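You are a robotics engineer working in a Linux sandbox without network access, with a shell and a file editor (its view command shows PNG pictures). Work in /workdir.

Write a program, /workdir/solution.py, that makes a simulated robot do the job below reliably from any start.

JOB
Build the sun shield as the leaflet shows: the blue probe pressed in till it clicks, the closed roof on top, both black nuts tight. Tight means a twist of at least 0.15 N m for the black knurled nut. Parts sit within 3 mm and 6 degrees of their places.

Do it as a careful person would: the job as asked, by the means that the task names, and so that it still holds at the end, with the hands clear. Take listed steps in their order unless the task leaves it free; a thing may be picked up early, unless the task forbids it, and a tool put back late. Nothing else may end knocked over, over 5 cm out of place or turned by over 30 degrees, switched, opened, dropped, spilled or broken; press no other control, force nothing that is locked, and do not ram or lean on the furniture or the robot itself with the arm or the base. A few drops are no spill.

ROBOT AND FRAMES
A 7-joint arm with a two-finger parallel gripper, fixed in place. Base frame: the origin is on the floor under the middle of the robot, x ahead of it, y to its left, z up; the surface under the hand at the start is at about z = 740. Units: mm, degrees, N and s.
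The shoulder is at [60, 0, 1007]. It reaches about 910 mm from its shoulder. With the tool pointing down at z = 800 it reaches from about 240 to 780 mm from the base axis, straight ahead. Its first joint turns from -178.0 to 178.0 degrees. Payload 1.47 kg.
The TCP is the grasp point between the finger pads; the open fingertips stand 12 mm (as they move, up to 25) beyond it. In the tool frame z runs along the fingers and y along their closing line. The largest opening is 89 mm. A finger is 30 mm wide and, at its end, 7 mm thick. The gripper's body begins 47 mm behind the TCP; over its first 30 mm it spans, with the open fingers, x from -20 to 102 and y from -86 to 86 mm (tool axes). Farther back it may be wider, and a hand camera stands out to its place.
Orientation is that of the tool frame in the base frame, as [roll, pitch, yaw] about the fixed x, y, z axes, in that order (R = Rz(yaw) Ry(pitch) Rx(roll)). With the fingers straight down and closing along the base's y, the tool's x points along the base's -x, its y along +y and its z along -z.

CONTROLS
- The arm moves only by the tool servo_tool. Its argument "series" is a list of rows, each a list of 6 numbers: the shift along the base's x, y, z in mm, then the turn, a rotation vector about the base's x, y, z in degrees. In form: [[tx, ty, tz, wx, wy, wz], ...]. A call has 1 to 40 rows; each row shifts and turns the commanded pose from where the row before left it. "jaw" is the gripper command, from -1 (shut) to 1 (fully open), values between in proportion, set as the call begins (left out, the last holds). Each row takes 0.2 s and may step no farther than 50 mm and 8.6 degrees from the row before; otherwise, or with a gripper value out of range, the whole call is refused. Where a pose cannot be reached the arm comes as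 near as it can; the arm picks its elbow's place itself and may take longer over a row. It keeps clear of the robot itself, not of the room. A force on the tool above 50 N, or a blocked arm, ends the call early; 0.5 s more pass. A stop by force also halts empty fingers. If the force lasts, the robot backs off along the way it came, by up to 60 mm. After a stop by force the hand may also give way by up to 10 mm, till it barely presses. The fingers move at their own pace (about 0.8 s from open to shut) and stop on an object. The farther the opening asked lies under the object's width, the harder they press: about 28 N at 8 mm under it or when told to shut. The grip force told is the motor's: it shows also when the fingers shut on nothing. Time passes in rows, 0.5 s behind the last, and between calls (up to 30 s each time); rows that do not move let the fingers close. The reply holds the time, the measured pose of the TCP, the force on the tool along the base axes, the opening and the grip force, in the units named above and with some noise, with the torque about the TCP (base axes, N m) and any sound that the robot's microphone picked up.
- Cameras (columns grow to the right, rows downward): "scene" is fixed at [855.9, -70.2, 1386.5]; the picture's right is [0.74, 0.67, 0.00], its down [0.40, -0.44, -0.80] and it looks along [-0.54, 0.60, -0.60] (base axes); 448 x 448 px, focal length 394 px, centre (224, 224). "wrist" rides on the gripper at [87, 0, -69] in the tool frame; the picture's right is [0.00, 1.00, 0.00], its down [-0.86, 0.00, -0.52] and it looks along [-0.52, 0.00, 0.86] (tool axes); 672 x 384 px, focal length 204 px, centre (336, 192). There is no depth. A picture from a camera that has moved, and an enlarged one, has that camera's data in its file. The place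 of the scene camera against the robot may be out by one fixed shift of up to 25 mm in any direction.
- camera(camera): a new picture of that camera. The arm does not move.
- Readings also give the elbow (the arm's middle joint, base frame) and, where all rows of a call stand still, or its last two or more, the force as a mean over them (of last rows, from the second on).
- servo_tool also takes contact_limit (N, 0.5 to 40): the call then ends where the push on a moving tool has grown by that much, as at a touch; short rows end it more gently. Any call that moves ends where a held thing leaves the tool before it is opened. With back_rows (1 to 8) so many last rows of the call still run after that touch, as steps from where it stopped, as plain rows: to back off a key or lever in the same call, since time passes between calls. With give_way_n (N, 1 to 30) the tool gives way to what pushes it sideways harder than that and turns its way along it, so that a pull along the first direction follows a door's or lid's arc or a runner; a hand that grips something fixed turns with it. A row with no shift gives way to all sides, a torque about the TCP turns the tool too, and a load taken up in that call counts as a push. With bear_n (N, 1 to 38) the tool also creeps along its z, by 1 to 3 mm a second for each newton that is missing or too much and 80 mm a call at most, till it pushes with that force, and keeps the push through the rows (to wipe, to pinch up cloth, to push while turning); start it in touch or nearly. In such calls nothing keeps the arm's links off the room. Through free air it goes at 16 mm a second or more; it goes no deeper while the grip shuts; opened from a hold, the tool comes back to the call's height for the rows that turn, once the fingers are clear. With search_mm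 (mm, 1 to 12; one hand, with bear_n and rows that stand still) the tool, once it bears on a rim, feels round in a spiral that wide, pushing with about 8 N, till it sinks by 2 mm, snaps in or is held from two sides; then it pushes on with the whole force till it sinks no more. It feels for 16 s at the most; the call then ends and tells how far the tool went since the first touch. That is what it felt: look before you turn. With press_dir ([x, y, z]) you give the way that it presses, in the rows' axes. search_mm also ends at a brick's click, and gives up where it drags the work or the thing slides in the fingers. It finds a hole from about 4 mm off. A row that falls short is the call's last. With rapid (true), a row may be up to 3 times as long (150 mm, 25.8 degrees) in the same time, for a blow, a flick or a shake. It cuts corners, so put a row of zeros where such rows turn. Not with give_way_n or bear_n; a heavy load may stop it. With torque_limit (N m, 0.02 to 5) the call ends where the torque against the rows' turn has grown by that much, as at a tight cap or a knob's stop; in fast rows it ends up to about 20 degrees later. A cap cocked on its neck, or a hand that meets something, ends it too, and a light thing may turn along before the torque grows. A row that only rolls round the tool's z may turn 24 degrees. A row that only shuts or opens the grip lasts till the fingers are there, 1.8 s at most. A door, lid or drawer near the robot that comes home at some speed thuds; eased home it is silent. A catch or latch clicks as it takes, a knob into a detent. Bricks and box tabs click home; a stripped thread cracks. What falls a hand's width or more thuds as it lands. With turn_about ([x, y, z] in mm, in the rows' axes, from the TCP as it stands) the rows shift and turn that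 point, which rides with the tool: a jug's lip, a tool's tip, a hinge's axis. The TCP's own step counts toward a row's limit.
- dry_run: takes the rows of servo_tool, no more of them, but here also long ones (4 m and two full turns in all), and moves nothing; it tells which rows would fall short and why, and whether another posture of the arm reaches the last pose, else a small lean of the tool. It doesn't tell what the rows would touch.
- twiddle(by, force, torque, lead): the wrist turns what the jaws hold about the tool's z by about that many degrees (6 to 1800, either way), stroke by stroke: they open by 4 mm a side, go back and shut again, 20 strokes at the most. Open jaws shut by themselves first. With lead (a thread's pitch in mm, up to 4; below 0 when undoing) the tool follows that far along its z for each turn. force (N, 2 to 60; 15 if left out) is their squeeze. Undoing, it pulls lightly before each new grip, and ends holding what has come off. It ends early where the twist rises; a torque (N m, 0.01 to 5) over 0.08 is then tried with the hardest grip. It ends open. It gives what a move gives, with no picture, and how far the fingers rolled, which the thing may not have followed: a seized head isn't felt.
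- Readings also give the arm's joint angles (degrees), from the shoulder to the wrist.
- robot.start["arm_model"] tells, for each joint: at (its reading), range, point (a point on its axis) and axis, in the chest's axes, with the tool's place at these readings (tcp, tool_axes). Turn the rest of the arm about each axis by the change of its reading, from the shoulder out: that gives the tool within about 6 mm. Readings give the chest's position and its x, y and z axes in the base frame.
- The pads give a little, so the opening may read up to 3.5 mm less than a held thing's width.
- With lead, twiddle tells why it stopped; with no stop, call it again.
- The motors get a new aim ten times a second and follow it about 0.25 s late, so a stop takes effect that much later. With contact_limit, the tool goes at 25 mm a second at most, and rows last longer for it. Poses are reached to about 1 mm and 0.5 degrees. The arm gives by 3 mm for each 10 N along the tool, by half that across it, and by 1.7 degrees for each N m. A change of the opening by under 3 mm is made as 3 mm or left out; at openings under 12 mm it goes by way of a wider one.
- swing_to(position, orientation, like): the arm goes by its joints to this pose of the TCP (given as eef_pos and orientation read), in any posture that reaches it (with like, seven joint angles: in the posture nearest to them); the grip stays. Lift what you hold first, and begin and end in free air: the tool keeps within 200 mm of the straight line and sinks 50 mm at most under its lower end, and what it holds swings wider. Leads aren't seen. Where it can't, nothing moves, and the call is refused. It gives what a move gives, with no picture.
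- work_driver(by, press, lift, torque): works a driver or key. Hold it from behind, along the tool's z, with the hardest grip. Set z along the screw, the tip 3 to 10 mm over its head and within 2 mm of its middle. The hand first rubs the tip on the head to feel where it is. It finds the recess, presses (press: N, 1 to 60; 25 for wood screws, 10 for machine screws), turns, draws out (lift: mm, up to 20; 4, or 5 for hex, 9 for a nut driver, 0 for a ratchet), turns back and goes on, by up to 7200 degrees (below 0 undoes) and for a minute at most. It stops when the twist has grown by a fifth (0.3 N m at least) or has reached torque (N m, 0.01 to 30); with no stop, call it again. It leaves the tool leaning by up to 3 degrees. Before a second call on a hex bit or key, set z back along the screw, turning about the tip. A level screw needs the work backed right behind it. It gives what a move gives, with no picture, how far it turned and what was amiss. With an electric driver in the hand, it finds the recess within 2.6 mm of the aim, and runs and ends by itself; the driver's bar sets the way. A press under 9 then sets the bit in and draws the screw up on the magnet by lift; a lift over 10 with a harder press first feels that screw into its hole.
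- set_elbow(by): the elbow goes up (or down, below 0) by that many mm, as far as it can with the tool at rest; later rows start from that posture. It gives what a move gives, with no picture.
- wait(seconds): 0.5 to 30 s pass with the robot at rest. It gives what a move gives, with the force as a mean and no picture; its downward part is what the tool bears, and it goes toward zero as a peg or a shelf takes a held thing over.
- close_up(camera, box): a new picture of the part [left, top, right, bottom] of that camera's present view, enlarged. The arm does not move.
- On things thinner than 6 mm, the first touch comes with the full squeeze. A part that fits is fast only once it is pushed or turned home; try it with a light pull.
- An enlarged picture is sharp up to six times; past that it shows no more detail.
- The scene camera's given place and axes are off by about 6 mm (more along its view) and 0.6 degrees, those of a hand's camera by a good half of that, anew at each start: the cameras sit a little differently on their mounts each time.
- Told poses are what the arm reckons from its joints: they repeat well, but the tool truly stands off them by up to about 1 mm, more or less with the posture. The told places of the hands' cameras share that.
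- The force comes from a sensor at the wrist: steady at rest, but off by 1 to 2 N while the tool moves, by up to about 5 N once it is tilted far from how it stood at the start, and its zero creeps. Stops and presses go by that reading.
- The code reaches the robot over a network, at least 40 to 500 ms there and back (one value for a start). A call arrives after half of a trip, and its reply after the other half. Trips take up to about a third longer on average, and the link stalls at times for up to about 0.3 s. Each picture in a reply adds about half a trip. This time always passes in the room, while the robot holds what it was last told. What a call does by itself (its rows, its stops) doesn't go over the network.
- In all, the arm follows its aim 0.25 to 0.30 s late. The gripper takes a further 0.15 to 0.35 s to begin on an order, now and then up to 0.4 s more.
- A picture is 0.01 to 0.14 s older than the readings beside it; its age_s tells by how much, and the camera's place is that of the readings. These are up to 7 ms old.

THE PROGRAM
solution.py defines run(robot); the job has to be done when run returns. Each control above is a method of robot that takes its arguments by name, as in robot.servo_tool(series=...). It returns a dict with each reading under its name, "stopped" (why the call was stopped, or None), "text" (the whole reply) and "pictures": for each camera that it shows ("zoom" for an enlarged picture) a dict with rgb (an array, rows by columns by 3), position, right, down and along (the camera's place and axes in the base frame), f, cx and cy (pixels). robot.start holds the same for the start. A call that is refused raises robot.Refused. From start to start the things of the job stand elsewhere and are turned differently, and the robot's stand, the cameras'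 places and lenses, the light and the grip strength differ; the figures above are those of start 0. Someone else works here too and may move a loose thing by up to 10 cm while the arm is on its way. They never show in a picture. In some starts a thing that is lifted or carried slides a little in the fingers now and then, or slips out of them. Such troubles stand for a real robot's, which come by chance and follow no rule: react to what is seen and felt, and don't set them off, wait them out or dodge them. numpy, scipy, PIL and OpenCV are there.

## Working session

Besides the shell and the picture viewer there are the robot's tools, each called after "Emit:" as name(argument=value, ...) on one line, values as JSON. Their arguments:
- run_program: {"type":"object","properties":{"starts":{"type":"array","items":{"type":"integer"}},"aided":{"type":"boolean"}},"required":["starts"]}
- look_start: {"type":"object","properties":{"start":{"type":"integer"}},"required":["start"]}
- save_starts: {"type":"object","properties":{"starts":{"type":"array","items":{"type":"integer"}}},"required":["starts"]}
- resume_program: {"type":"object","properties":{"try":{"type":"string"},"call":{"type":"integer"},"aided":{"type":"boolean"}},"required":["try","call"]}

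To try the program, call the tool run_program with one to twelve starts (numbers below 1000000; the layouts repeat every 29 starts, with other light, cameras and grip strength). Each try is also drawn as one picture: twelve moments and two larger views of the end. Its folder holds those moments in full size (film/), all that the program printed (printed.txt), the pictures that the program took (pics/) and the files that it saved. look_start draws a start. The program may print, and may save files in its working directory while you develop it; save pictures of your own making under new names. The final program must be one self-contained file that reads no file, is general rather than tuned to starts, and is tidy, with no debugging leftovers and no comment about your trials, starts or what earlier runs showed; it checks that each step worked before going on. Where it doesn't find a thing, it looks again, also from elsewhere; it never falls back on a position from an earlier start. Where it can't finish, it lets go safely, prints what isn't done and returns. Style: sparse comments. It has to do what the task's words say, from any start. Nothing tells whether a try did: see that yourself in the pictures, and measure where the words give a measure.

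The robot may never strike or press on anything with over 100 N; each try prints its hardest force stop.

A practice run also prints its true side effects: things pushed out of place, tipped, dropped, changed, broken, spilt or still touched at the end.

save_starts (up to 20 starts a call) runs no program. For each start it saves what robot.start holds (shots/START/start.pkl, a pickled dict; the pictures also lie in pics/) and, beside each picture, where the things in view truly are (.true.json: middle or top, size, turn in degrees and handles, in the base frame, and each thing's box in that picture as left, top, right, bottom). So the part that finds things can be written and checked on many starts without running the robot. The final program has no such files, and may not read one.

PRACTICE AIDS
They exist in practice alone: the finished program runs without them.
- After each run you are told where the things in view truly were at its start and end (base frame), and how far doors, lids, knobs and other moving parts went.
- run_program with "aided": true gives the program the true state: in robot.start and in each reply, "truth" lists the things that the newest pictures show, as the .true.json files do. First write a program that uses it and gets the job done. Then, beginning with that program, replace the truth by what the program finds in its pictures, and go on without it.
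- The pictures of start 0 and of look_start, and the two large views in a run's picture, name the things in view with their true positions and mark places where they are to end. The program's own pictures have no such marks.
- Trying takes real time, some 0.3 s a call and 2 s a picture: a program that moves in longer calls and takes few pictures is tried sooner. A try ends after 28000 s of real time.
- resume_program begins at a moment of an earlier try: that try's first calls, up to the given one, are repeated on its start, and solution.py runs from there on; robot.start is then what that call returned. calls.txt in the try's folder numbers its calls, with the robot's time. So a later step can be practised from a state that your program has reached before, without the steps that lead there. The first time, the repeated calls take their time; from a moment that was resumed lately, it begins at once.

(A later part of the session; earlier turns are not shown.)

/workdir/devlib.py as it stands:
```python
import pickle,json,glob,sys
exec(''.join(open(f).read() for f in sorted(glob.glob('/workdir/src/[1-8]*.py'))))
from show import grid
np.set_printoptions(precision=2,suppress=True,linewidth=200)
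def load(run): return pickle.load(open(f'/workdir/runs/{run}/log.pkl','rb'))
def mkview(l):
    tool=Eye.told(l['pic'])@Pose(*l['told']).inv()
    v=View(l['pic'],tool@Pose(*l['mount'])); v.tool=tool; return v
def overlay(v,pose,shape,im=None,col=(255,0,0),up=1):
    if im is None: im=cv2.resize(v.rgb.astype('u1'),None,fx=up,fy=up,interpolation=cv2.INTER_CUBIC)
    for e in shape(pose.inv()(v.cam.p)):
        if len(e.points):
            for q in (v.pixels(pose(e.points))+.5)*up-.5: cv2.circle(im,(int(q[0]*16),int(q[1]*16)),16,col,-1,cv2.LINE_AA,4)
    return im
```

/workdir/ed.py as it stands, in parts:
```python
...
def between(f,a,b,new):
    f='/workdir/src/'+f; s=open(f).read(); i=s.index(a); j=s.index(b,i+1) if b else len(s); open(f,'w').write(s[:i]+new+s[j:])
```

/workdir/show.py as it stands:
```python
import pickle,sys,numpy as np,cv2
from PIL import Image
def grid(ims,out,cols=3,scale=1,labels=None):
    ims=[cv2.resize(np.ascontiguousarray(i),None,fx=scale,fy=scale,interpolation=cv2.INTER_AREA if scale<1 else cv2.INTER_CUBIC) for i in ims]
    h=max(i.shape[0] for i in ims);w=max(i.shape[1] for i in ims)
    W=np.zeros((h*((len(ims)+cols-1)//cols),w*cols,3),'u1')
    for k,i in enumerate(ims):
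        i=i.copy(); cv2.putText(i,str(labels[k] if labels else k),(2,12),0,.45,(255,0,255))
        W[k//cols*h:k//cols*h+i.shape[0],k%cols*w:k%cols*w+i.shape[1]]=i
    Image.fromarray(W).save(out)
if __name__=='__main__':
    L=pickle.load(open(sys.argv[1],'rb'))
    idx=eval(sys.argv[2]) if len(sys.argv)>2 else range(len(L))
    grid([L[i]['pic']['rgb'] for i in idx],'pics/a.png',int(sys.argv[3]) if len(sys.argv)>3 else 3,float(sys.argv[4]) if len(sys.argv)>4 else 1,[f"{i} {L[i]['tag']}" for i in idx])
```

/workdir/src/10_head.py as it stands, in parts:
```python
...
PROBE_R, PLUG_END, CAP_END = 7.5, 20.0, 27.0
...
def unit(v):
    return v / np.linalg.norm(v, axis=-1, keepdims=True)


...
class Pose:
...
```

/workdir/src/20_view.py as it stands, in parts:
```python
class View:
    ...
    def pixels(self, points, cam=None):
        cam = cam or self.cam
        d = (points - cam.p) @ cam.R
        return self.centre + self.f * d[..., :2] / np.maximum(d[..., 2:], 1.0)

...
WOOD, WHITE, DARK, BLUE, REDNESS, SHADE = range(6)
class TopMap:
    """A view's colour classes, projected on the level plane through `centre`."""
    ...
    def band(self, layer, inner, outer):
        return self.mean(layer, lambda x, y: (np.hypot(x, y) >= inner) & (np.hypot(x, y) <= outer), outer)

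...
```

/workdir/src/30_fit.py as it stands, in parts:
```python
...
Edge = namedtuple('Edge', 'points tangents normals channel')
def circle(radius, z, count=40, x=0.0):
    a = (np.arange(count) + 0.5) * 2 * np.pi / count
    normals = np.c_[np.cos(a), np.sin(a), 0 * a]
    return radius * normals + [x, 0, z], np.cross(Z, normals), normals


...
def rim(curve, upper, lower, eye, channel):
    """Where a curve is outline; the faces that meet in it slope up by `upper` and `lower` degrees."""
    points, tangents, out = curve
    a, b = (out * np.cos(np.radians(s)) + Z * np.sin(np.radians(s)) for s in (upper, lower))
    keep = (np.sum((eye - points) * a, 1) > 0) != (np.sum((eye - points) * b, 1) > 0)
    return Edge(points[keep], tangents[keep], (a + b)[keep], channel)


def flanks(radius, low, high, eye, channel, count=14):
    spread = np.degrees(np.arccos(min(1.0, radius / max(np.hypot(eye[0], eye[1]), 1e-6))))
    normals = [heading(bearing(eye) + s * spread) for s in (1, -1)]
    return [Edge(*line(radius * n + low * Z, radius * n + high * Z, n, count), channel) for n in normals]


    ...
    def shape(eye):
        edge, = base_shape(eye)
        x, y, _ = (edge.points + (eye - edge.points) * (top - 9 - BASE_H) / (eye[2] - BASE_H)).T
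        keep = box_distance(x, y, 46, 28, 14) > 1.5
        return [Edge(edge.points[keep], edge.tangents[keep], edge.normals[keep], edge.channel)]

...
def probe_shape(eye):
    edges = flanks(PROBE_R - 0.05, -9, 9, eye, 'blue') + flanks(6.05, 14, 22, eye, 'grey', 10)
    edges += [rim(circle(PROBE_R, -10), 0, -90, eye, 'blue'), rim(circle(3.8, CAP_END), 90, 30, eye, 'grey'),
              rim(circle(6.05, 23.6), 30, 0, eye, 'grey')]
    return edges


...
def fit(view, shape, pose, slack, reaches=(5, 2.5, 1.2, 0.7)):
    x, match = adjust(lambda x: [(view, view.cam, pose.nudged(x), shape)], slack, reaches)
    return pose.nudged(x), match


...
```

Emit:
run_program(starts=[232,233,234,235,236,237,238,239,240,241,242,243], aided=true)

```text
start 232: the program ran to its end; ended at 194 s after 119 calls; force stops 0; side effects: none; picture: runs/039_start232/film.png
truly, at the start (base frame, mm): white louvre ring middle [195.0, 510.0, 749.0], turned 85.0 degrees; white louvre ring middle [402.0, 599.0, 749.0], turned 79.0 degrees; white louvre ring middle [517.0, 552.0, 749.0], turned -158.0 degrees; white shield roof middle [622.0, 389.0, 749.0], turned -67.0 degrees; blue air probe middle [417.0, 307.0, 747.0], turned 98.0 degrees; black knurled nut middle [255.0, 412.0, 747.0], turned -58.0 degrees; black knurled nut middle [504.0, 341.0, 747.0], turned 129.0 degrees; wooden probe holder middle [468.0, 260.0, 747.0], turned -45.0 degrees; shield stand middle [454.0, 423.0, 805.0], turned -45.0 degrees
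truly, at the end (base frame, mm): white louvre ring middle [195.0, 510.0, 749.0], turned 85.0 degrees; white louvre ring middle [402.0, 599.0, 749.0], turned 79.0 degrees; white louvre ring middle [517.0, 552.0, 749.0], turned -158.0 degrees; white shield roof middle [622.0, 389.0, 749.0], turned -67.0 degrees; blue air probe middle [-5.0, 212.0, 53.0], turned -87.0 degrees; black knurled nut middle [255.0, 412.0, 747.0], turned -58.0 degrees; black knurled nut middle [504.0, 341.0, 747.0], turned 129.0 degrees; shield stand middle [454.0, 423.0, 805.0], turned -45.0 degrees; wooden probe holder middle [468.0, 260.0, 747.0], turned -45.0 degrees
mode low
drop at [-67. -74.  96.] -> [-115. -110.    7.] 90
drop at [-36. -33. 109.] -> [-101.  -52.    7.] 90
drop at [ -66. -143.   95.] -> [-175. -474. -688.] 90

start 233: the program ran to its end; ended at 419 s after 230 calls; force stops 0; side effects: none; picture: runs/039_start233/film.png
truly, at the start (base frame, mm): white louvre ring middle [211.0, 359.0, 749.0], turned -71.0 degrees; white louvre ring middle [292.0, 587.0, 749.0], turned -5.0 degrees; white louvre ring middle [453.0, 534.0, 749.0], turned -106.0 degrees; white shield roof middle [480.0, 380.0, 749.0], turned -175.0 degrees; blue air probe middle [386.0, 338.0, 747.0], turned 167.0 degrees; black knurled nut middle [380.0, 238.0, 747.0], turned 150.0 degrees; black knurled nut middle [440.0, 295.0, 747.0], turned -71.0 degrees; shield stand middle [313.0, 423.0, 805.0], turned -45.0 degrees; wooden probe holder middle [327.0, 260.0, 747.0], turned -45.0 degrees; shield leaflet middle [570.0, 688.0, 873.0], turned -48.0 degrees
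truly, at the end (base frame, mm): white louvre ring middle [211.0, 359.0, 749.0], turned -71.0 degrees; white louvre ring middle [292.0, 589.0, 749.0], turned -3.0 degrees; white louvre ring middle [453.0, 534.0, 749.0], turned -106.0 degrees; white shield roof middle [480.0, 380.0, 749.0], turned -175.0 degrees; blue air probe middle [305.0, 520.0, 748.0], turned -82.0 degrees; black knurled nut middle [380.0, 238.0, 747.0], turned 150.0 degrees; black knurled nut middle [440.0, 295.0, 747.0], turned -71.0 degrees; shield stand middle [313.0, 423.0, 805.0], turned -45.0 degrees; wooden probe holder middle [327.0, 260.0, 747.0], turned -45.0 degrees
mode low
drop at [ -4.  99. 135.] -> [-66. 119.   7.] 90
drop at [-42. -23. 158.] -> [-202.   21.    7.] 90
drop at [-88. -48. 155.] -> [-91. -28.   7.] 90
drop at [-54. -58.  98.] -> [-67. 122.   7.] 90
drop at [-85. -49. 155.] -> [-73.  63.   7.] 90

start 234: the program ran to its end; ended at 322 s after 173 calls; force stops 0; side effects: none; picture: runs/039_start234/film.png
truly, at the start (base frame, mm): white louvre ring middle [140.0, 420.0, 749.0], turned 149.0 degrees; white louvre ring middle [180.0, 601.0, 749.0], turned 70.0 degrees; white louvre ring middle [450.0, 487.0, 749.0], turned 133.0 degrees; white shield roof middle [214.0, 306.0, 749.0], turned 105.0 degrees; blue air probe middle [458.0, 304.0, 747.0], turned 105.0 degrees; black knurled nut middle [224.0, 503.0, 747.0], turned -131.0 degrees; black knurled nut middle [397.0, 223.0, 747.0], turned -155.0 degrees; shield stand middle [313.0, 423.0, 805.0], turned -45.0 degrees; scrap tray middle [223.0, 753.0, 754.0], turned -45.0 degrees; black clamp knob middle [106.0, 870.0, 849.0], turned -45.0 degrees; wooden probe holder middle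 [327.0, 260.0, 747.0], turned -45.0 degrees; green cell middle [106.0, 846.0, 790.0], turned -45.0 degrees; orange battery cover middle [106.0, 870.0, 829.0], turned -45.0 degrees; green cell middle [130.0, 870.0, 790.0], turned -45.0 degrees; burnt cell middle [82.0, 870.0, 790.0], turned -45.0 degrees; field battery base middle [106.0, 870.0, 797.0], turned -45.0 degrees
truly, at the end (base frame, mm): white louvre ring middle [140.0, 420.0, 749.0], turned 149.0 degrees; white louvre ring middle [180.0, 601.0, 749.0], turned 70.0 degrees; white louvre ring middle [450.0, 487.0, 749.0], turned 133.0 degrees; white shield roof middle [214.0, 306.0, 749.0], turned 105.0 degrees; blue air probe middle [288.0, 334.0, 763.0], turned -170.0 degrees; black knurled nut middle [224.0, 503.0, 747.0], turned -131.0 degrees; black knurled nut middle [397.0, 223.0, 747.0], turned -155.0 degrees; shield stand middle [313.0, 423.0, 805.0], turned -45.0 degrees; wooden probe holder middle [327.0, 259.0, 747.0], turned -41.0 degrees
mode low
drop at [ 87. -49. 154.] -> [ 87. -34.   7.] 90
retry the probe has moved
drop at [ 90. -45. 165.] -> [  55. -118.    7.] 90
stopped None
drop at [ 32. -39. 107.] -> [ 44. -82.   7.] 90
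stopped None
drop at [ 45. -81.  44.] -> [ 46. -80.  22.] 0

start 235: the program ran to its end; ended at 395 s after 211 calls; force stops 0; side effects: none; picture: runs/039_start235/film.png
truly, at the start (base frame, mm): white louvre ring middle [265.0, 482.0, 749.0], turned -65.0 degrees; white louvre ring middle [357.0, 550.0, 749.0], turned -41.0 degrees; white louvre ring middle [453.0, 593.0, 749.0], turned 117.0 degrees; white shield roof middle [634.0, 423.0, 749.0], turned -164.0 degrees; blue air probe middle [428.0, 283.0, 747.0], turned 40.0 degrees; black knurled nut middle [387.0, 356.0, 747.0], turned -77.0 degrees; black knurled nut middle [586.0, 538.0, 747.0], turned 85.0 degrees; shield stand middle [454.0, 423.0, 805.0], turned -45.0 degrees; wooden probe holder middle [468.0, 260.0, 747.0], turned -45.0 degrees; scrap tray middle [364.0, 753.0, 754.0], turned -45.0 degrees; black clamp knob middle [247.0, 870.0, 849.0], turned -45.0 degrees; green cell middle [247.0, 846.0, 790.0], turned -45.0 degrees; orange battery cover middle [247.0, 870.0, 829.0], turned -45.0 degrees
truly, at the end (base frame, mm): white louvre ring middle [265.0, 482.0, 749.0], turned -65.0 degrees; white louvre ring middle [357.0, 550.0, 749.0], turned -41.0 degrees; white louvre ring middle [453.0, 593.0, 749.0], turned 117.0 degrees; white shield roof middle [634.0, 423.0, 749.0], turned -164.0 degrees; blue air probe middle [444.0, 323.0, 763.0], turned 30.0 degrees; black knurled nut middle [387.0, 356.0, 747.0], turned -77.0 degrees; black knurled nut middle [586.0, 538.0, 747.0], turned 85.0 degrees; shield stand middle [454.0, 423.0, 805.0], turned -45.0 degrees; wooden probe holder middle [467.0, 262.0, 747.0], turned -45.0 degrees
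mode low
drop at [  80. -122.   95.] -> [  79. -109.    8.] 90
drop at [ 42. -47.  97.] -> [85. 12.  8.] 90
drop at [   1. -128.  108.] -> [ -34. -121.    8.] 90
stopped None
drop at [ 35. -48. 109.] -> [  88. -124.    8.] 90
drop at [ 62. -79. 109.] -> [ 63. -78.  23.] 0

start 236: the program ran to its end; ended at 130 s after 86 calls; force stops 0; side effects: none; picture: runs/039_start236/film.png
truly, at the start (base frame, mm): white louvre ring middle [154.0, 549.0, 749.0], turned 116.0 degrees; white louvre ring middle [282.0, 622.0, 749.0], turned 169.0 degrees; white louvre ring middle [312.0, 385.0, 749.0], turned -136.0 degrees; white shield roof middle [502.0, 590.0, 749.0], turned -134.0 degrees; blue air probe middle [238.0, 509.0, 747.0], turned -120.0 degrees; black knurled nut middle [349.0, 305.0, 747.0], turned 117.0 degrees; black knurled nut middle [475.0, 422.0, 747.0], turned 11.0 degrees; wooden probe holder middle [397.0, 331.0, 747.0], turned -45.0 degrees; shield stand middle [383.0, 494.0, 805.0], turned -45.0 degrees
truly, at the end (base frame, mm): white louvre ring middle [154.0, 549.0, 749.0], turned 116.0 degrees; white louvre ring middle [282.0, 622.0, 749.0], turned 169.0 degrees; white louvre ring middle [312.0, 385.0, 749.0], turned -136.0 degrees; white shield roof middle [502.0, 590.0, 749.0], turned -134.0 degrees; blue air probe middle [284.0, 496.0, 763.0], turned -57.0 degrees; black knurled nut middle [349.0, 305.0, 747.0], turned 117.0 degrees; black knurled nut middle [475.0, 422.0, 747.0], turned 11.0 degrees; shield stand middle [383.0, 494.0, 805.0], turned -45.0 degrees; wooden probe holder middle [397.0, 331.0, 747.0], turned -45.0 degrees; scrap tray middle [293.0, 824.0, 754.0], turned -45.0 degrees
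mode low
drop at [-71. -71. 106.] -> [-72. -69.  23.] 0
giveup no usable probe was found

start 237: the program ran to its end; ended at 349 s after 176 calls; force stops 0; side effects: none; picture: runs/039_start237/film.png
truly, at the start (base frame, mm): white louvre ring middle [207.0, 510.0, 749.0], turned -42.0 degrees; white louvre ring middle [315.0, 550.0, 749.0], turned 57.0 degrees; white louvre ring middle [307.0, 330.0, 749.0], turned -44.0 degrees; white shield roof middle [479.0, 520.0, 749.0], turned 38.0 degrees; blue air probe middle [547.0, 332.0, 747.0], turned -21.0 degrees; black knurled nut middle [269.0, 433.0, 747.0], turned -58.0 degrees; black knurled nut middle [524.0, 290.0, 747.0], turned 140.0 degrees; wooden probe holder middle [433.0, 225.0, 747.0], turned -45.0 degrees; shield stand middle [419.0, 387.0, 805.0], turned -45.0 degrees
truly, at the end (base frame, mm): white louvre ring middle [207.0, 510.0, 749.0], turned -42.0 degrees; white louvre ring middle [315.0, 550.0, 749.0], turned 57.0 degrees; white louvre ring middle [307.0, 330.0, 749.0], turned -44.0 degrees; white shield roof middle [479.0, 520.0, 749.0], turned 38.0 degrees; blue air probe middle [488.0, 433.0, 748.0], turned 118.0 degrees; black knurled nut middle [269.0, 433.0, 747.0], turned -58.0 degrees; black knurled nut middle [524.0, 290.0, 747.0], turned 140.0 degrees; shield stand middle [419.0, 387.0, 805.0], turned -45.0 degrees; wooden probe holder middle [433.0, 225.0, 747.0], turned -45.0 degrees
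mode low
drop at [ 56.  83. 154.] -> [ 85. 232.   6.] 90
drop at [ 16.  48. 159.] -> [ 34. 237.   6.] 93
drop at [ 16.  99. 134.] -> [18. 87.  6.] 90
drop at [  6.  51. 139.] -> [ 62. 184.   6.] 90
drop at [ 32.  95. 153.] -> [16. 80.  6.] 90

start 238: the program ran to its end; ended at 229 s after 143 calls; force stops 0; side effects: none; picture: runs/039_start238/film.png
truly, at the start (base frame, mm): white louvre ring middle [395.0, 248.0, 749.0], turned 111.0 degrees; white louvre ring middle [578.0, 457.0, 749.0], turned 139.0 degrees; white louvre ring middle [380.0, 446.0, 749.0], turned -94.0 degrees; white shield roof middle [691.0, 314.0, 749.0], turned 10.0 degrees; blue air probe middle [509.0, 73.0, 747.0], turned -1.0 degrees; black knurled nut middle [342.0, 356.0, 747.0], turned -28.0 degrees; black knurled nut middle [556.0, 222.0, 747.0], turned -61.0 degrees; wooden probe holder middle [503.0, 154.0, 747.0], turned -45.0 degrees
truly, at the end (base frame, mm): white louvre ring middle [395.0, 249.0, 749.0], turned 113.0 degrees; white louvre ring middle [578.0, 457.0, 749.0], turned 139.0 degrees; white louvre ring middle [380.0, 446.0, 749.0], turned -94.0 degrees; white shield roof middle [609.0, 282.0, 749.0], turned 9.0 degrees; blue air probe middle [410.0, 298.0, 747.0], turned 62.0 degrees; black knurled nut middle [342.0, 356.0, 747.0], turned -28.0 degrees; black knurled nut middle [556.0, 222.0, 747.0], turned -61.0 degrees; shield stand middle [489.0, 317.0, 805.0], turned -45.0 degrees; wooden probe holder middle [503.0, 154.0, 747.0], turned -45.0 degrees; scrap tray middle [400.0, 647.0, 754.0], turned -45.0 degrees; shield leaflet middle [736.0, 573.0, 873.0], turned -44.0 degrees
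mode low
drop at [ 76. -66. 144.] -> [ 71. 114.   8.] 90
drop at [ -1. -49. 107.] -> [-43. -71.   8.] 90
retry the fingers met something
retry the fingers met something
retry the fingers met something

start 239: the program ran to its end; ended at 134 s after 68 calls; force stops 0; side effects: sh probe on the floor; picture: runs/039_start239/film.png
truly, at the start (base frame, mm): white louvre ring middle [489.0, 508.0, 749.0], turned 155.0 degrees; white louvre ring middle [192.0, 425.0, 749.0], turned 26.0 degrees; white louvre ring middle [274.0, 515.0, 749.0], turned -50.0 degrees; white shield roof middle [501.0, 363.0, 749.0], turned -40.0 degrees; blue air probe middle [608.0, 403.0, 747.0], turned 8.0 degrees; black knurled nut middle [347.0, 620.0, 747.0], turned 53.0 degrees; black knurled nut middle [524.0, 430.0, 747.0], turned 40.0 degrees; wooden probe holder middle [397.0, 260.0, 747.0], turned -45.0 degrees
truly, at the end (base frame, mm): white louvre ring middle [489.0, 508.0, 749.0], turned 155.0 degrees; white louvre ring middle [192.0, 425.0, 749.0], turned 26.0 degrees; white louvre ring middle [274.0, 515.0, 749.0], turned -50.0 degrees; white shield roof middle [501.0, 363.0, 749.0], turned -40.0 degrees; blue air probe middle [456.0, 532.0, 8.0], turned 166.0 degrees; black knurled nut middle [347.0, 620.0, 747.0], turned 53.0 degrees; black knurled nut middle [524.0, 430.0, 747.0], turned 40.0 degrees; shield stand middle [383.0, 423.0, 805.0], turned -45.0 degrees; wooden probe holder middle [397.0, 260.0, 747.0], turned -45.0 degrees
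mode low
drop at [   1. -158.   94.] -> [ -26.  129. -732.] 90

start 240: the program ran to its end; ended at 95 s after 68 calls; force stops 0; side effects: none; picture: runs/039_start240/film.png
truly, at the start (base frame, mm): white louvre ring middle [283.0, 480.0, 749.0], turned -78.0 degrees; white louvre ring middle [584.0, 545.0, 749.0], turned 169.0 degrees; white louvre ring middle [331.0, 658.0, 749.0], turned 89.0 degrees; white shield roof middle [541.0, 407.0, 749.0], turned 157.0 degrees; blue air probe middle [644.0, 403.0, 747.0], turned -71.0 degrees; black knurled nut middle [552.0, 633.0, 747.0], turned -87.0 degrees; black knurled nut middle [561.0, 302.0, 747.0], turned 7.0 degrees; wooden probe holder middle [468.0, 331.0, 747.0], turned -45.0 degrees; shield stand middle [454.0, 494.0, 805.0], turned -45.0 degrees
truly, at the end (base frame, mm): white louvre ring middle [283.0, 480.0, 749.0], turned -78.0 degrees; white louvre ring middle [584.0, 545.0, 749.0], turned 169.0 degrees; white louvre ring middle [331.0, 658.0, 749.0], turned 89.0 degrees; white shield roof middle [541.0, 407.0, 749.0], turned 157.0 degrees; blue air probe middle [385.0, 424.0, 763.0], turned -132.0 degrees; black knurled nut middle [552.0, 633.0, 747.0], turned -87.0 degrees; black knurled nut middle [561.0, 302.0, 747.0], turned 7.0 degrees; wooden probe holder middle [468.0, 331.0, 747.0], turned -45.0 degrees; shield stand middle [454.0, 494.0, 805.0], turned -45.0 degrees
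mode low
drop at [ -1. -99. 109.] -> [ -0. -98.  22.] 0
giveup no usable probe was found

start 241: the program ran to its end; ended at 282 s after 177 calls; force stops 0; side effects: none; picture: runs/039_start241/film.png
truly, at the start (base frame, mm): white louvre ring middle [193.0, 586.0, 749.0], turned 62.0 degrees; white louvre ring middle [348.0, 640.0, 749.0], turned 42.0 degrees; white louvre ring middle [529.0, 475.0, 749.0], turned 29.0 degrees; white shield roof middle [308.0, 373.0, 749.0], turned 84.0 degrees; blue air probe middle [463.0, 573.0, 747.0], turned 3.0 degrees; black knurled nut middle [444.0, 306.0, 747.0], turned -36.0 degrees; black knurled nut middle [489.0, 393.0, 747.0], turned -43.0 degrees; shield stand middle [383.0, 494.0, 805.0], turned -45.0 degrees; wooden probe holder middle [397.0, 331.0, 747.0], turned -45.0 degrees
truly, at the end (base frame, mm): white louvre ring middle [193.0, 586.0, 749.0], turned 62.0 degrees; white louvre ring middle [348.0, 640.0, 749.0], turned 42.0 degrees; white louvre ring middle [529.0, 475.0, 749.0], turned 29.0 degrees; white shield roof middle [308.0, 373.0, 749.0], turned 84.0 degrees; blue air probe middle [294.0, 453.0, 763.0], turned -149.0 degrees; black knurled nut middle [444.0, 306.0, 747.0], turned -36.0 degrees; black knurled nut middle [489.0, 393.0, 747.0], turned -43.0 degrees; shield stand middle [383.0, 494.0, 805.0], turned -45.0 degrees; wooden probe holder middle [397.0, 331.0, 747.0], turned -45.0 degrees
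mode low
drop at [-70. -72. 124.] -> [-72. -75.   7.] 90
drop at [-33. -36.  98.] -> [-43. -87.   7.] 90
drop at [-34. -92. 108.] -> [-34. -91.  22.] 0
giveup no usable probe was found

start 242: the program ran to its end; ended at 247 s after 145 calls; force stops 0; side effects: none; picture: runs/039_start242/film.png
truly, at the start (base frame, mm): white louvre ring middle [203.0, 457.0, 749.0], turned 141.0 degrees; white louvre ring middle [244.0, 309.0, 749.0], turned 92.0 degrees; white louvre ring middle [340.0, 551.0, 749.0], turned -131.0 degrees; white shield roof middle [449.0, 480.0, 749.0], turned 126.0 degrees; blue air probe middle [447.0, 260.0, 747.0], turned 140.0 degrees; black knurled nut middle [509.0, 318.0, 747.0], turned -101.0 degrees; black knurled nut middle [460.0, 338.0, 747.0], turned 143.0 degrees; wooden probe holder middle [362.0, 225.0, 747.0], turned -45.0 degrees; shield stand middle [348.0, 387.0, 805.0], turned -45.0 degrees
truly, at the end (base frame, mm): white louvre ring middle [203.0, 457.0, 749.0], turned 141.0 degrees; white louvre ring middle [244.0, 309.0, 749.0], turned 92.0 degrees; white louvre ring middle [340.0, 551.0, 749.0], turned -131.0 degrees; white shield roof middle [449.0, 480.0, 749.0], turned 127.0 degrees; blue air probe middle [414.0, 356.0, 763.0], turned -44.0 degrees; black knurled nut middle [509.0, 318.0, 747.0], turned -101.0 degrees; black knurled nut middle [460.0, 338.0, 747.0], turned 143.0 degrees
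mode low
retry the probe has moved
drop at [ 37.  35. 159.] -> [113. 196.   7.] 90
drop at [ 73.  69. 154.] -> [69. 24. 22.] 0
giveup no usable probe was found

start 243: the program ran to its end; ended at 450 s after 238 calls; force stops 0; side effects: none; picture: runs/039_start243/film.png
truly, at the start (base frame, mm): white louvre ring middle [290.0, 303.0, 749.0], turned 135.0 degrees; white louvre ring middle [268.0, 583.0, 749.0], turned 54.0 degrees; white louvre ring middle [208.0, 409.0, 749.0], turned 16.0 degrees; white shield roof middle [568.0, 335.0, 749.0], turned -11.0 degrees; blue air probe middle [351.0, 324.0, 747.0], turned 147.0 degrees; black knurled nut middle [489.0, 170.0, 747.0], turned 172.0 degrees; black knurled nut middle [310.0, 461.0, 747.0], turned -66.0 degrees; wooden probe holder middle [433.0, 225.0, 747.0], turned -45.0 degrees; shield stand middle [419.0, 387.0, 805.0], turned -45.0 degrees
truly, at the end (base frame, mm): white louvre ring middle [290.0, 303.0, 749.0], turned 135.0 degrees; white louvre ring middle [268.0, 583.0, 749.0], turned 54.0 degrees; white louvre ring middle [208.0, 409.0, 749.0], turned 16.0 degrees; white shield roof middle [570.0, 332.0, 749.0], turned -10.0 degrees; blue air probe middle [383.0, 354.0, 780.0], turned -60.0 degrees; black knurled nut middle [489.0, 170.0, 747.0], turned 172.0 degrees; black knurled nut middle [310.0, 461.0, 747.0], turned -66.0 degrees
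mode low
retry the probe has moved
drop at [ 39. -46.  99.] -> [ 102. -113.    7.] 90
drop at [  77. -102.   94.] -> [66. 34.  7.] 90
drop at [ -0. -49. 108.] -> [ -1. -50.  39.] 0
giveup no usable probe was found
```

```bash
cd /workdir && for s in 236 240 241 242 243; do echo $s; tail -45 runs/039_start$s/trace.txt | grep -E 'locate |perched|pic' | cut -c1-150 | tail -16; done; grep -v ' pic ' runs/039_start238/trace.txt | grep -E 'grip|stopped' | tail -8 | cut -c1-330; cat ov.py
```

```text
236
58 85.9 servo feel<pick<fetch {'contact_limit': 5} [182.2, 629.6, 770.0] [179.8, 28.1, -74.5] F [0.1, 0.1, -0.2] [-0.02, 0.02, 0.02] w 23.7 0.1 [ 71  
59    pic 26 close<locate<pick
85.9 locate probe [179.32 640.54 747.95] [ 0.14 -0.33  0.  ] [ 0.29 -0.96  0.  ] 0.5227272727272727
60 87.4 servo hold_still<jaws<pick {'jaw': -1.0} [183.2, 629.7, 770.2] [179.8, 28.1, -74.5] F [0.33, 0.19, -0.13] [-0.04, 0.04, 0.04] w 14.4 27.9 [ 71
61 88.9 servo go<move<pick  [182.5, 629.2, 798.0] [179.8, 28.1, -74.5] F [0.5, 0.1, -0.7] [0.01, 0.08, 0.05] w 14.4 28.3 [ 72  34   7 108  36  16 119]
69    pic 27 wide<run<<module>
71    pic 28 close<view_stand<track_stand
73    pic 29 wide<candidates<search
75    pic 30 wide<candidates<search
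77    pic 31 wide<candidates<search
79    pic 32 wide<candidates<search
81    pic 33 wide<candidates<search
83    pic 34 wide<candidates<search
85    pic 35 close<locate<search
129.3 locate probe [288.11 495.42 747.95] [-1.31  0.67  0.  ] [ 0.92 -0.39  0.  ] 0.09090909090909091
86    pic 36 wide<search<fetch
240
39 44.6 servo feel<pick<fetch {'contact_limit': 5} [647.0, 394.1, 771.3] [-179.7, 28.0, -70.9] F [0.7, 0.0, -0.3] [0.03, 0.11, 0.05] w 23.9 0.1 [25 60
40    pic 20 close<locate<pick
44.6 locate probe [643.13 406.02 748.87] [-0.56  0.57  0.  ] [ 0.31 -0.95  0.  ] 0.4883720930232558
41 45.9 servo hold_still<jaws<pick {'jaw': -1.0} [647.2, 394.2, 771.5] [179.9, 27.7, -71.1] F [0.81, -0.19, -0.36] [0.05, 0.15, 0.08] w 14.7 28.1 [26 
42 47.3 servo go<move<pick  [647.3, 394.6, 799.7] [179.9, 27.7, -71.1] F [0.8, -0.3, -1.2] [0.13, 0.14, 0.05] w 14.7 28.4 [26 58  1 61 31 61 82] 
51    pic 21 wide<run<<module>
53    pic 22 close<view_stand<track_stand
55    pic 23 wide<candidates<search
57    pic 24 wide<candidates<search
59    pic 25 wide<candidates<search
61    pic 26 wide<candidates<search
63    pic 27 wide<candidates<search
65    pic 28 wide<candidates<search
67    pic 29 close<locate<search
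94.8 locate probe [390.36 420.69 748.87] [-2.1   3.25  0.  ] [ 0.85 -0.53  0.  ] 0.20454545454545456
68    pic 30 wide<search<fetch
241
149 237.8 servo feel<pick<fetch {'contact_limit': 5} [246.1, 509.9, 770.8] [179.9, 27.9, -145.6] F [-0.1, -0.1, 0.5] [-0.01, 0.03, 0.01] w 23.7 0.0 [ 
150    pic 54 close<locate<pick
237.8 locate probe [254.95 515.73 748.61] [-0.48 -0.26  0.  ] [-0.83 -0.56  0.  ] 0.6022727272727273
151 239.5 servo hold_still<jaws<pick {'jaw': -1.0} [246.1, 509.4, 771.8] [179.9, 27.9, -145.6] F [-0.06, -0.08, 0.67] [-0.01, 0.04, 0.01] w 14.4 27.7 
152 241.0 servo go<move<pick  [246.4, 509.3, 799.6] [179.8, 27.9, -145.6] F [-0.4, -0.1, 0.4] [0.0, -0.01, -0.01] w 14.4 27.2 [ 74  21  -4 127 -57  18
160    pic 55 wide<run<<module>
162    pic 56 close<view_stand<track_stand
164    pic 57 wide<candidates<search
166    pic 58 wide<candidates<search
168    pic 59 wide<candidates<search
170    pic 60 wide<candidates<search
172    pic 61 wide<candidates<search
174    pic 62 wide<candidates<search
176    pic 63 close<locate<search
281.9 locate probe [296.62 451.97 748.61] [-0.18  1.6   0.  ] [ 0.92 -0.4   0.  ] 0.09090909090909091
177    pic 64 wide<search<fetch
242
117 203.4 servo feel<pick<fetch {'contact_limit': 5} [557.6, 390.8, 770.4] [-180.0, 28.2, 129.8] F [0.1, -0.2, 0.3] [0.05, 0.02, 0.0] w 23.7 0.1 [ 46 
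118    pic 45 close<locate<pick
203.4 locate probe [565.16 381.39 748.48] [ 0.39 -0.55  0.  ] [-0.64  0.77  0.  ] 0.7613636363636364
119 205.4 servo hold_still<jaws<pick {'jaw': -1.0} [557.5, 390.9, 770.7] [-180.0, 28.2, 129.8] F [0.11, -0.21, 0.23] [0.03, 0.04, -0.01] w 14.4 27.4 [
120 207.0 servo go<move<pick  [557.3, 391.3, 799.3] [-180.0, 28.2, 129.8] F [0.4, -0.3, -0.4] [0.03, 0.03, 0.0] w 14.4 28.2 [ 46  46   1  81 -33  62 -
128    pic 46 wide<run<<module>
130    pic 47 close<view_stand<track_stand
132    pic 48 wide<candidates<search
134    pic 49 wide<candidates<search
136    pic 50 wide<candidates<search
138    pic 51 close<locate<search
236.5 locate probe [417.69 357.49 748.48] [-1.18  3.89  0.  ] [-0.95 -0.31  0.  ] 0.06818181818181818
139    pic 52 wide<search<fetch
141    pic 53 wide<candidates<search
143    pic 54 wide<candidates<search
145    pic 55 wide<candidates<search
243
207 388.9 servo hold_still<jaws<pick {'jaw': -1.0} [502.8, 450.7, 771.4] [-180.0, 28.0, 165.8] F [0.58, 0.11, 0.33] [0.0, 0.1, -0.01] w 14.4 23.7 [ 53
208 390.5 servo go<move<pick  [502.7, 450.8, 798.9] [180.0, 27.9, 165.8] F [0.7, 0.0, -0.1] [-0.01, 0.12, -0.01] w 14.4 24.2 [ 52  37  -1  98 -41  40 
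218    pic 73 wide<run<<module>
220    pic 74 close<view_stand<track_stand
222    pic 75 wide<candidates<search
224    pic 76 wide<candidates<search
226    pic 77 close<locate<search
433.1 locate probe [385.08 349.82 748.35] [5.82 1.14 0.  ] [0.01 1.   0.  ] 0.09090909090909091
227    pic 78 wide<search<fetch
229    pic 79 wide<candidates<search
231    pic 80 close<locate<search
439.4 locate probe [395.24 342.51 748.35] [ 3.78 -3.06  0.  ] [ 0.95 -0.32  0.  ] 0.20454545454545456
232    pic 81 wide<search<fetch
234    pic 82 wide<candidates<search
236    pic 83 wide<candidates<search
238    pic 84 wide<candidates<search
70 103.9 servo feel<touch_down<put_down {'contact_limit': 4} [614.6, 246.7, 779.8] [-179.9, -0.2, 91.7] F [0.0, -0.2, 0.0] [0.04, 0.01, 0.0] w 14.8 27.6 [ 16  40   9  93  -8  48 -63] ["stopped in row 7: the force on the tool changed by as much as was asked; the commanded pose now lies on the row's line, as far along as the tool 
111.2 grip probe 15 True 0 0 27.8 -91.88107287254127
163.0 grip probe 15 False 0 65 162.5 -27.588209087340065
112 177.8 servo feel<pick<fetch {'contact_limit': 5} [403.0, 301.8, 782.1] [179.9, -44.8, -27.5] F [-0.9, -1.1, -1.0] [0.01, -0.23, 0.12] w 23.6 0.2 [ 57  20   0 132 -68  49 142] ["stopped in row 5: the force on the tool changed by as much as was asked; the commanded pose now lies on the row's line, as far along as the tool got"
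188.2 grip probe 15 False 0 65 187.5 -27.742827819248525
127 202.5 servo feel<pick<fetch {'contact_limit': 5} [403.5, 302.3, 782.2] [179.9, -44.9, -27.7] F [-1.0, -1.1, -1.4] [0.01, -0.27, 0.13] w 23.6 0.4 [ 57  20   0 131 -68  50 142] ["stopped in row 5: the force on the tool changed by as much as was asked; the commanded pose now lies on the row's line, as far along as the tool got"
212.8 grip probe 15 False 0 65 212.5 -28.21622518870287
142 227.1 servo feel<pick<fetch {'contact_limit': 5} [403.1, 302.8, 781.8] [179.6, -44.9, -28.0] F [-1.0, -1.2, -1.4] [0.03, -0.25, 0.14] w 23.6 0.1 [ 58  21   0 131 -67  50 141] ["stopped in row 5: the force on the tool changed by as much as was asked; the commanded pose now lies on the row's line, as far along as the tool got"
from devlib import *
L=load(sys.argv[1]); idx=eval(sys.argv[2]); ims=[]
for i in idx:
    l=L[i]; im=l['pic']['rgb']
    if 'fit' in l: k,p,R=l['fit']; im=overlay(mkview(l),Pose(p,R),KINDS[k].shape)
    ims.append(im)
grid(ims,'pics/a.png',int(sys.argv[3]) if len(sys.argv)>3 else 3,float(sys.argv[4]) if len(sys.argv)>4 else .7,[f"{i} {L[i]['tag']}" for i in idx])
```

```bash
cd /workdir && python3 - <<'E'
from devlib import *
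ims=[];tags=[]
for r,idx in (('236',[29,35,36]),('240',[23,29,30]),('243',[75,77,78]),('242',[48,51,52])):
    L=load('039_start'+r)
    for i in idx:
        l=L[i]; im=l['pic']['rgb']
        if im.shape[1]==672 and 'locate' not in l['tag']:
            t=[t for t in l['truth'] if 'air probe' in t['name']]
            if t:
                q=mkview(l).pixels(np.array(t[0]['centre'])).astype(int); im=cv2.resize(cv2.getRectSubPix(im,(112,64),tuple(map(float,q))),(672,384),interpolation=cv2.INTER_CUBIC)
        ims.append(im); tags.append(f'{r} {i}')
grid(ims,'pics/a.png',3,.6,tags)
L=load('039_start238'); ims=[]
idx=[i for i,l in enumerate(L) if 'locate' in l['tag']][-4:]
grid([L[i]['pic']['rgb'] for i in idx],'pics/b.png',2,.7,[str(i) for i in idx])
E
```

```text
(no output)
```

View /workdir/pics/a.png

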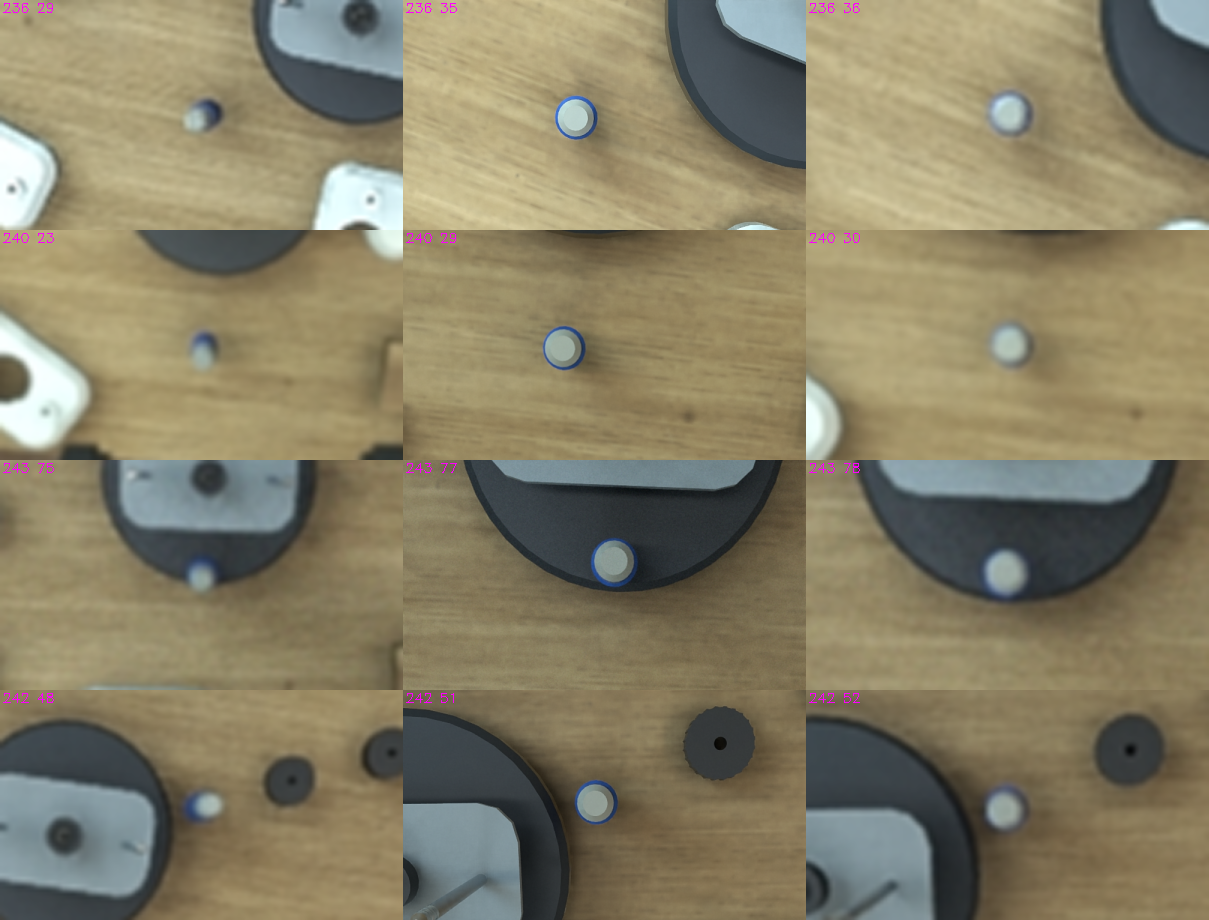

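View /workdir/pics/b.png

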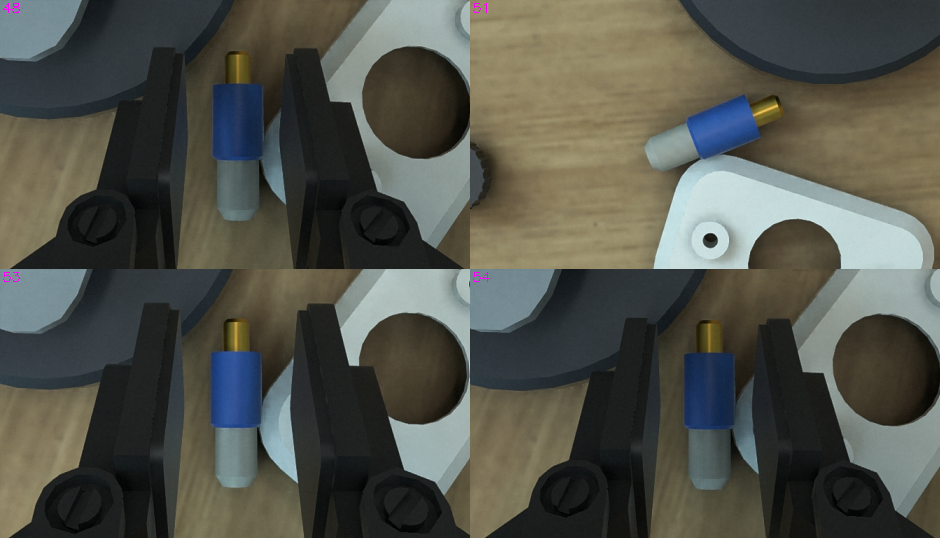

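```bash
cd /workdir && python3 - <<'E'
from ed import *
between('30_fit.py','def probe_shape(eye):','def held_probe_shape','''def probe_shape(eye):
    body = [*flanks(PROBE_R - 0.05, -9, 9, eye, 'blue'), rim(circle(PROBE_R, -10), 0, -90, eye, 'blue')]
    if unit(eye)[2] > 0.985:
        return [body[-1], rim(circle(PROBE_R, 10), 90, 0, eye, 'blue'), Edge(*circle(6.05, 20), 'dark')._replace(channel='red')]
    return body + [*flanks(6.05, 14, 22, eye, 'grey', 10), rim(circle(3.8, CAP_END), 90, 30, eye, 'grey'),
                   rim(circle(6.05, 23.6), 30, 0, eye, 'grey')]


''')
E
cat > t_stand.py <<'E'
from devlib import *
def shape_a(eye):
    return [rim(circle(PROBE_R, -10), 0, -90, eye, 'blue'), rim(circle(PROBE_R, 10), 90, 0, eye, 'blue'), Edge(*circle(3.8, CAP_END),'light')]
ims=[]
for r in ('234','235','236','240','241','242','243'):
    L=load('039_start'+r)
    for i,l in enumerate(L):
        t=[t for t in (l['truth'] or []) if 'air probe' in t['name'] and t.get('tilt')==0]
        if not t: continue
        v=mkview(l); c=np.array(t[0]['centre'])
        if 'candidates' in l['tag']:
            top = TopMap(v, np.r_[c[:2],747.5], 40, 1.0)
            score = top.band(BLUE, 0, 8) - 2 * top.band(BLUE, 17, 26)
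            print(r,i,'angle',round(np.degrees(np.arccos(unit(v.cam.p-c)[2]))),'score %.2f'%score.max())
        if 'locate' in l['tag'] and 'fit' in l:
            g=l['fit'][1]
            p,m=fit(v,shape_a,Pose(np.r_[g[:2],c[2]-3]),[8,8,.1,.1,.1,.1],(12,6,3,1.5,.7))
            print(r,i,'fit',p.p-c,m,g-c); ims.append(overlay(v,p,shape_a))
grid(ims,'pics/a.png',3,.6,['']*len(ims))
E
python3 t_stand.py
```

```text
236 29 angle 14 score 0.00
236 30 angle 27 score 0.00
236 31 angle 20 score 0.27
236 32 angle 30 score 0.27
236 33 angle 14 score 0.01
236 34 angle 39 score 0.75
236 35 fit [ 0.97  0.99 -3.  ] 0.8625 [  4.11  -0.58 -15.05]
240 23 angle 14 score 0.00
240 24 angle 30 score 0.21
240 25 angle 30 score 0.35
240 26 angle 24 score 0.01
240 27 angle 2 score 0.00
240 28 angle 44 score 0.66
240 29 fit [ 1.06 -0.92 -3.  ] 0.875 [  5.36  -3.31 -14.13]
241 57 angle 14 score 0.00
241 58 angle 29 score 0.29
241 59 angle 25 score 0.28
241 60 angle 28 score 0.07
241 61 angle 8 score 0.00
241 62 angle 41 score 0.67
241 63 fit [-0.67  0.06 -3.  ] 0.8625 [  2.62  -1.03 -14.39]
242 48 angle 10 score 0.07
242 49 angle 19 score 0.15
242 50 angle 36 score 0.56
242 51 fit [-0.59 -0.08 -3.  ] 0.875 [  3.69   1.49 -14.52]
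242 53 angle 10 score 0.00
242 54 angle 20 score 0.29
242 55 angle 51 score 0.00
243 75 angle 7 score 0.09
243 76 angle 25 score 0.67
243 77 fit [ 0.32  0.61 -3.  ] 0.875 [  2.08  -4.18 -31.65]
243 79 angle 30 score 0.89
243 80 fit [10.05 -8.89 -3.  ] 0.15 [ 12.24 -11.49 -31.65]
243 82 angle 21 score 0.39
243 83 angle 9 score 0.15
243 84 angle 46 score 0.99
```

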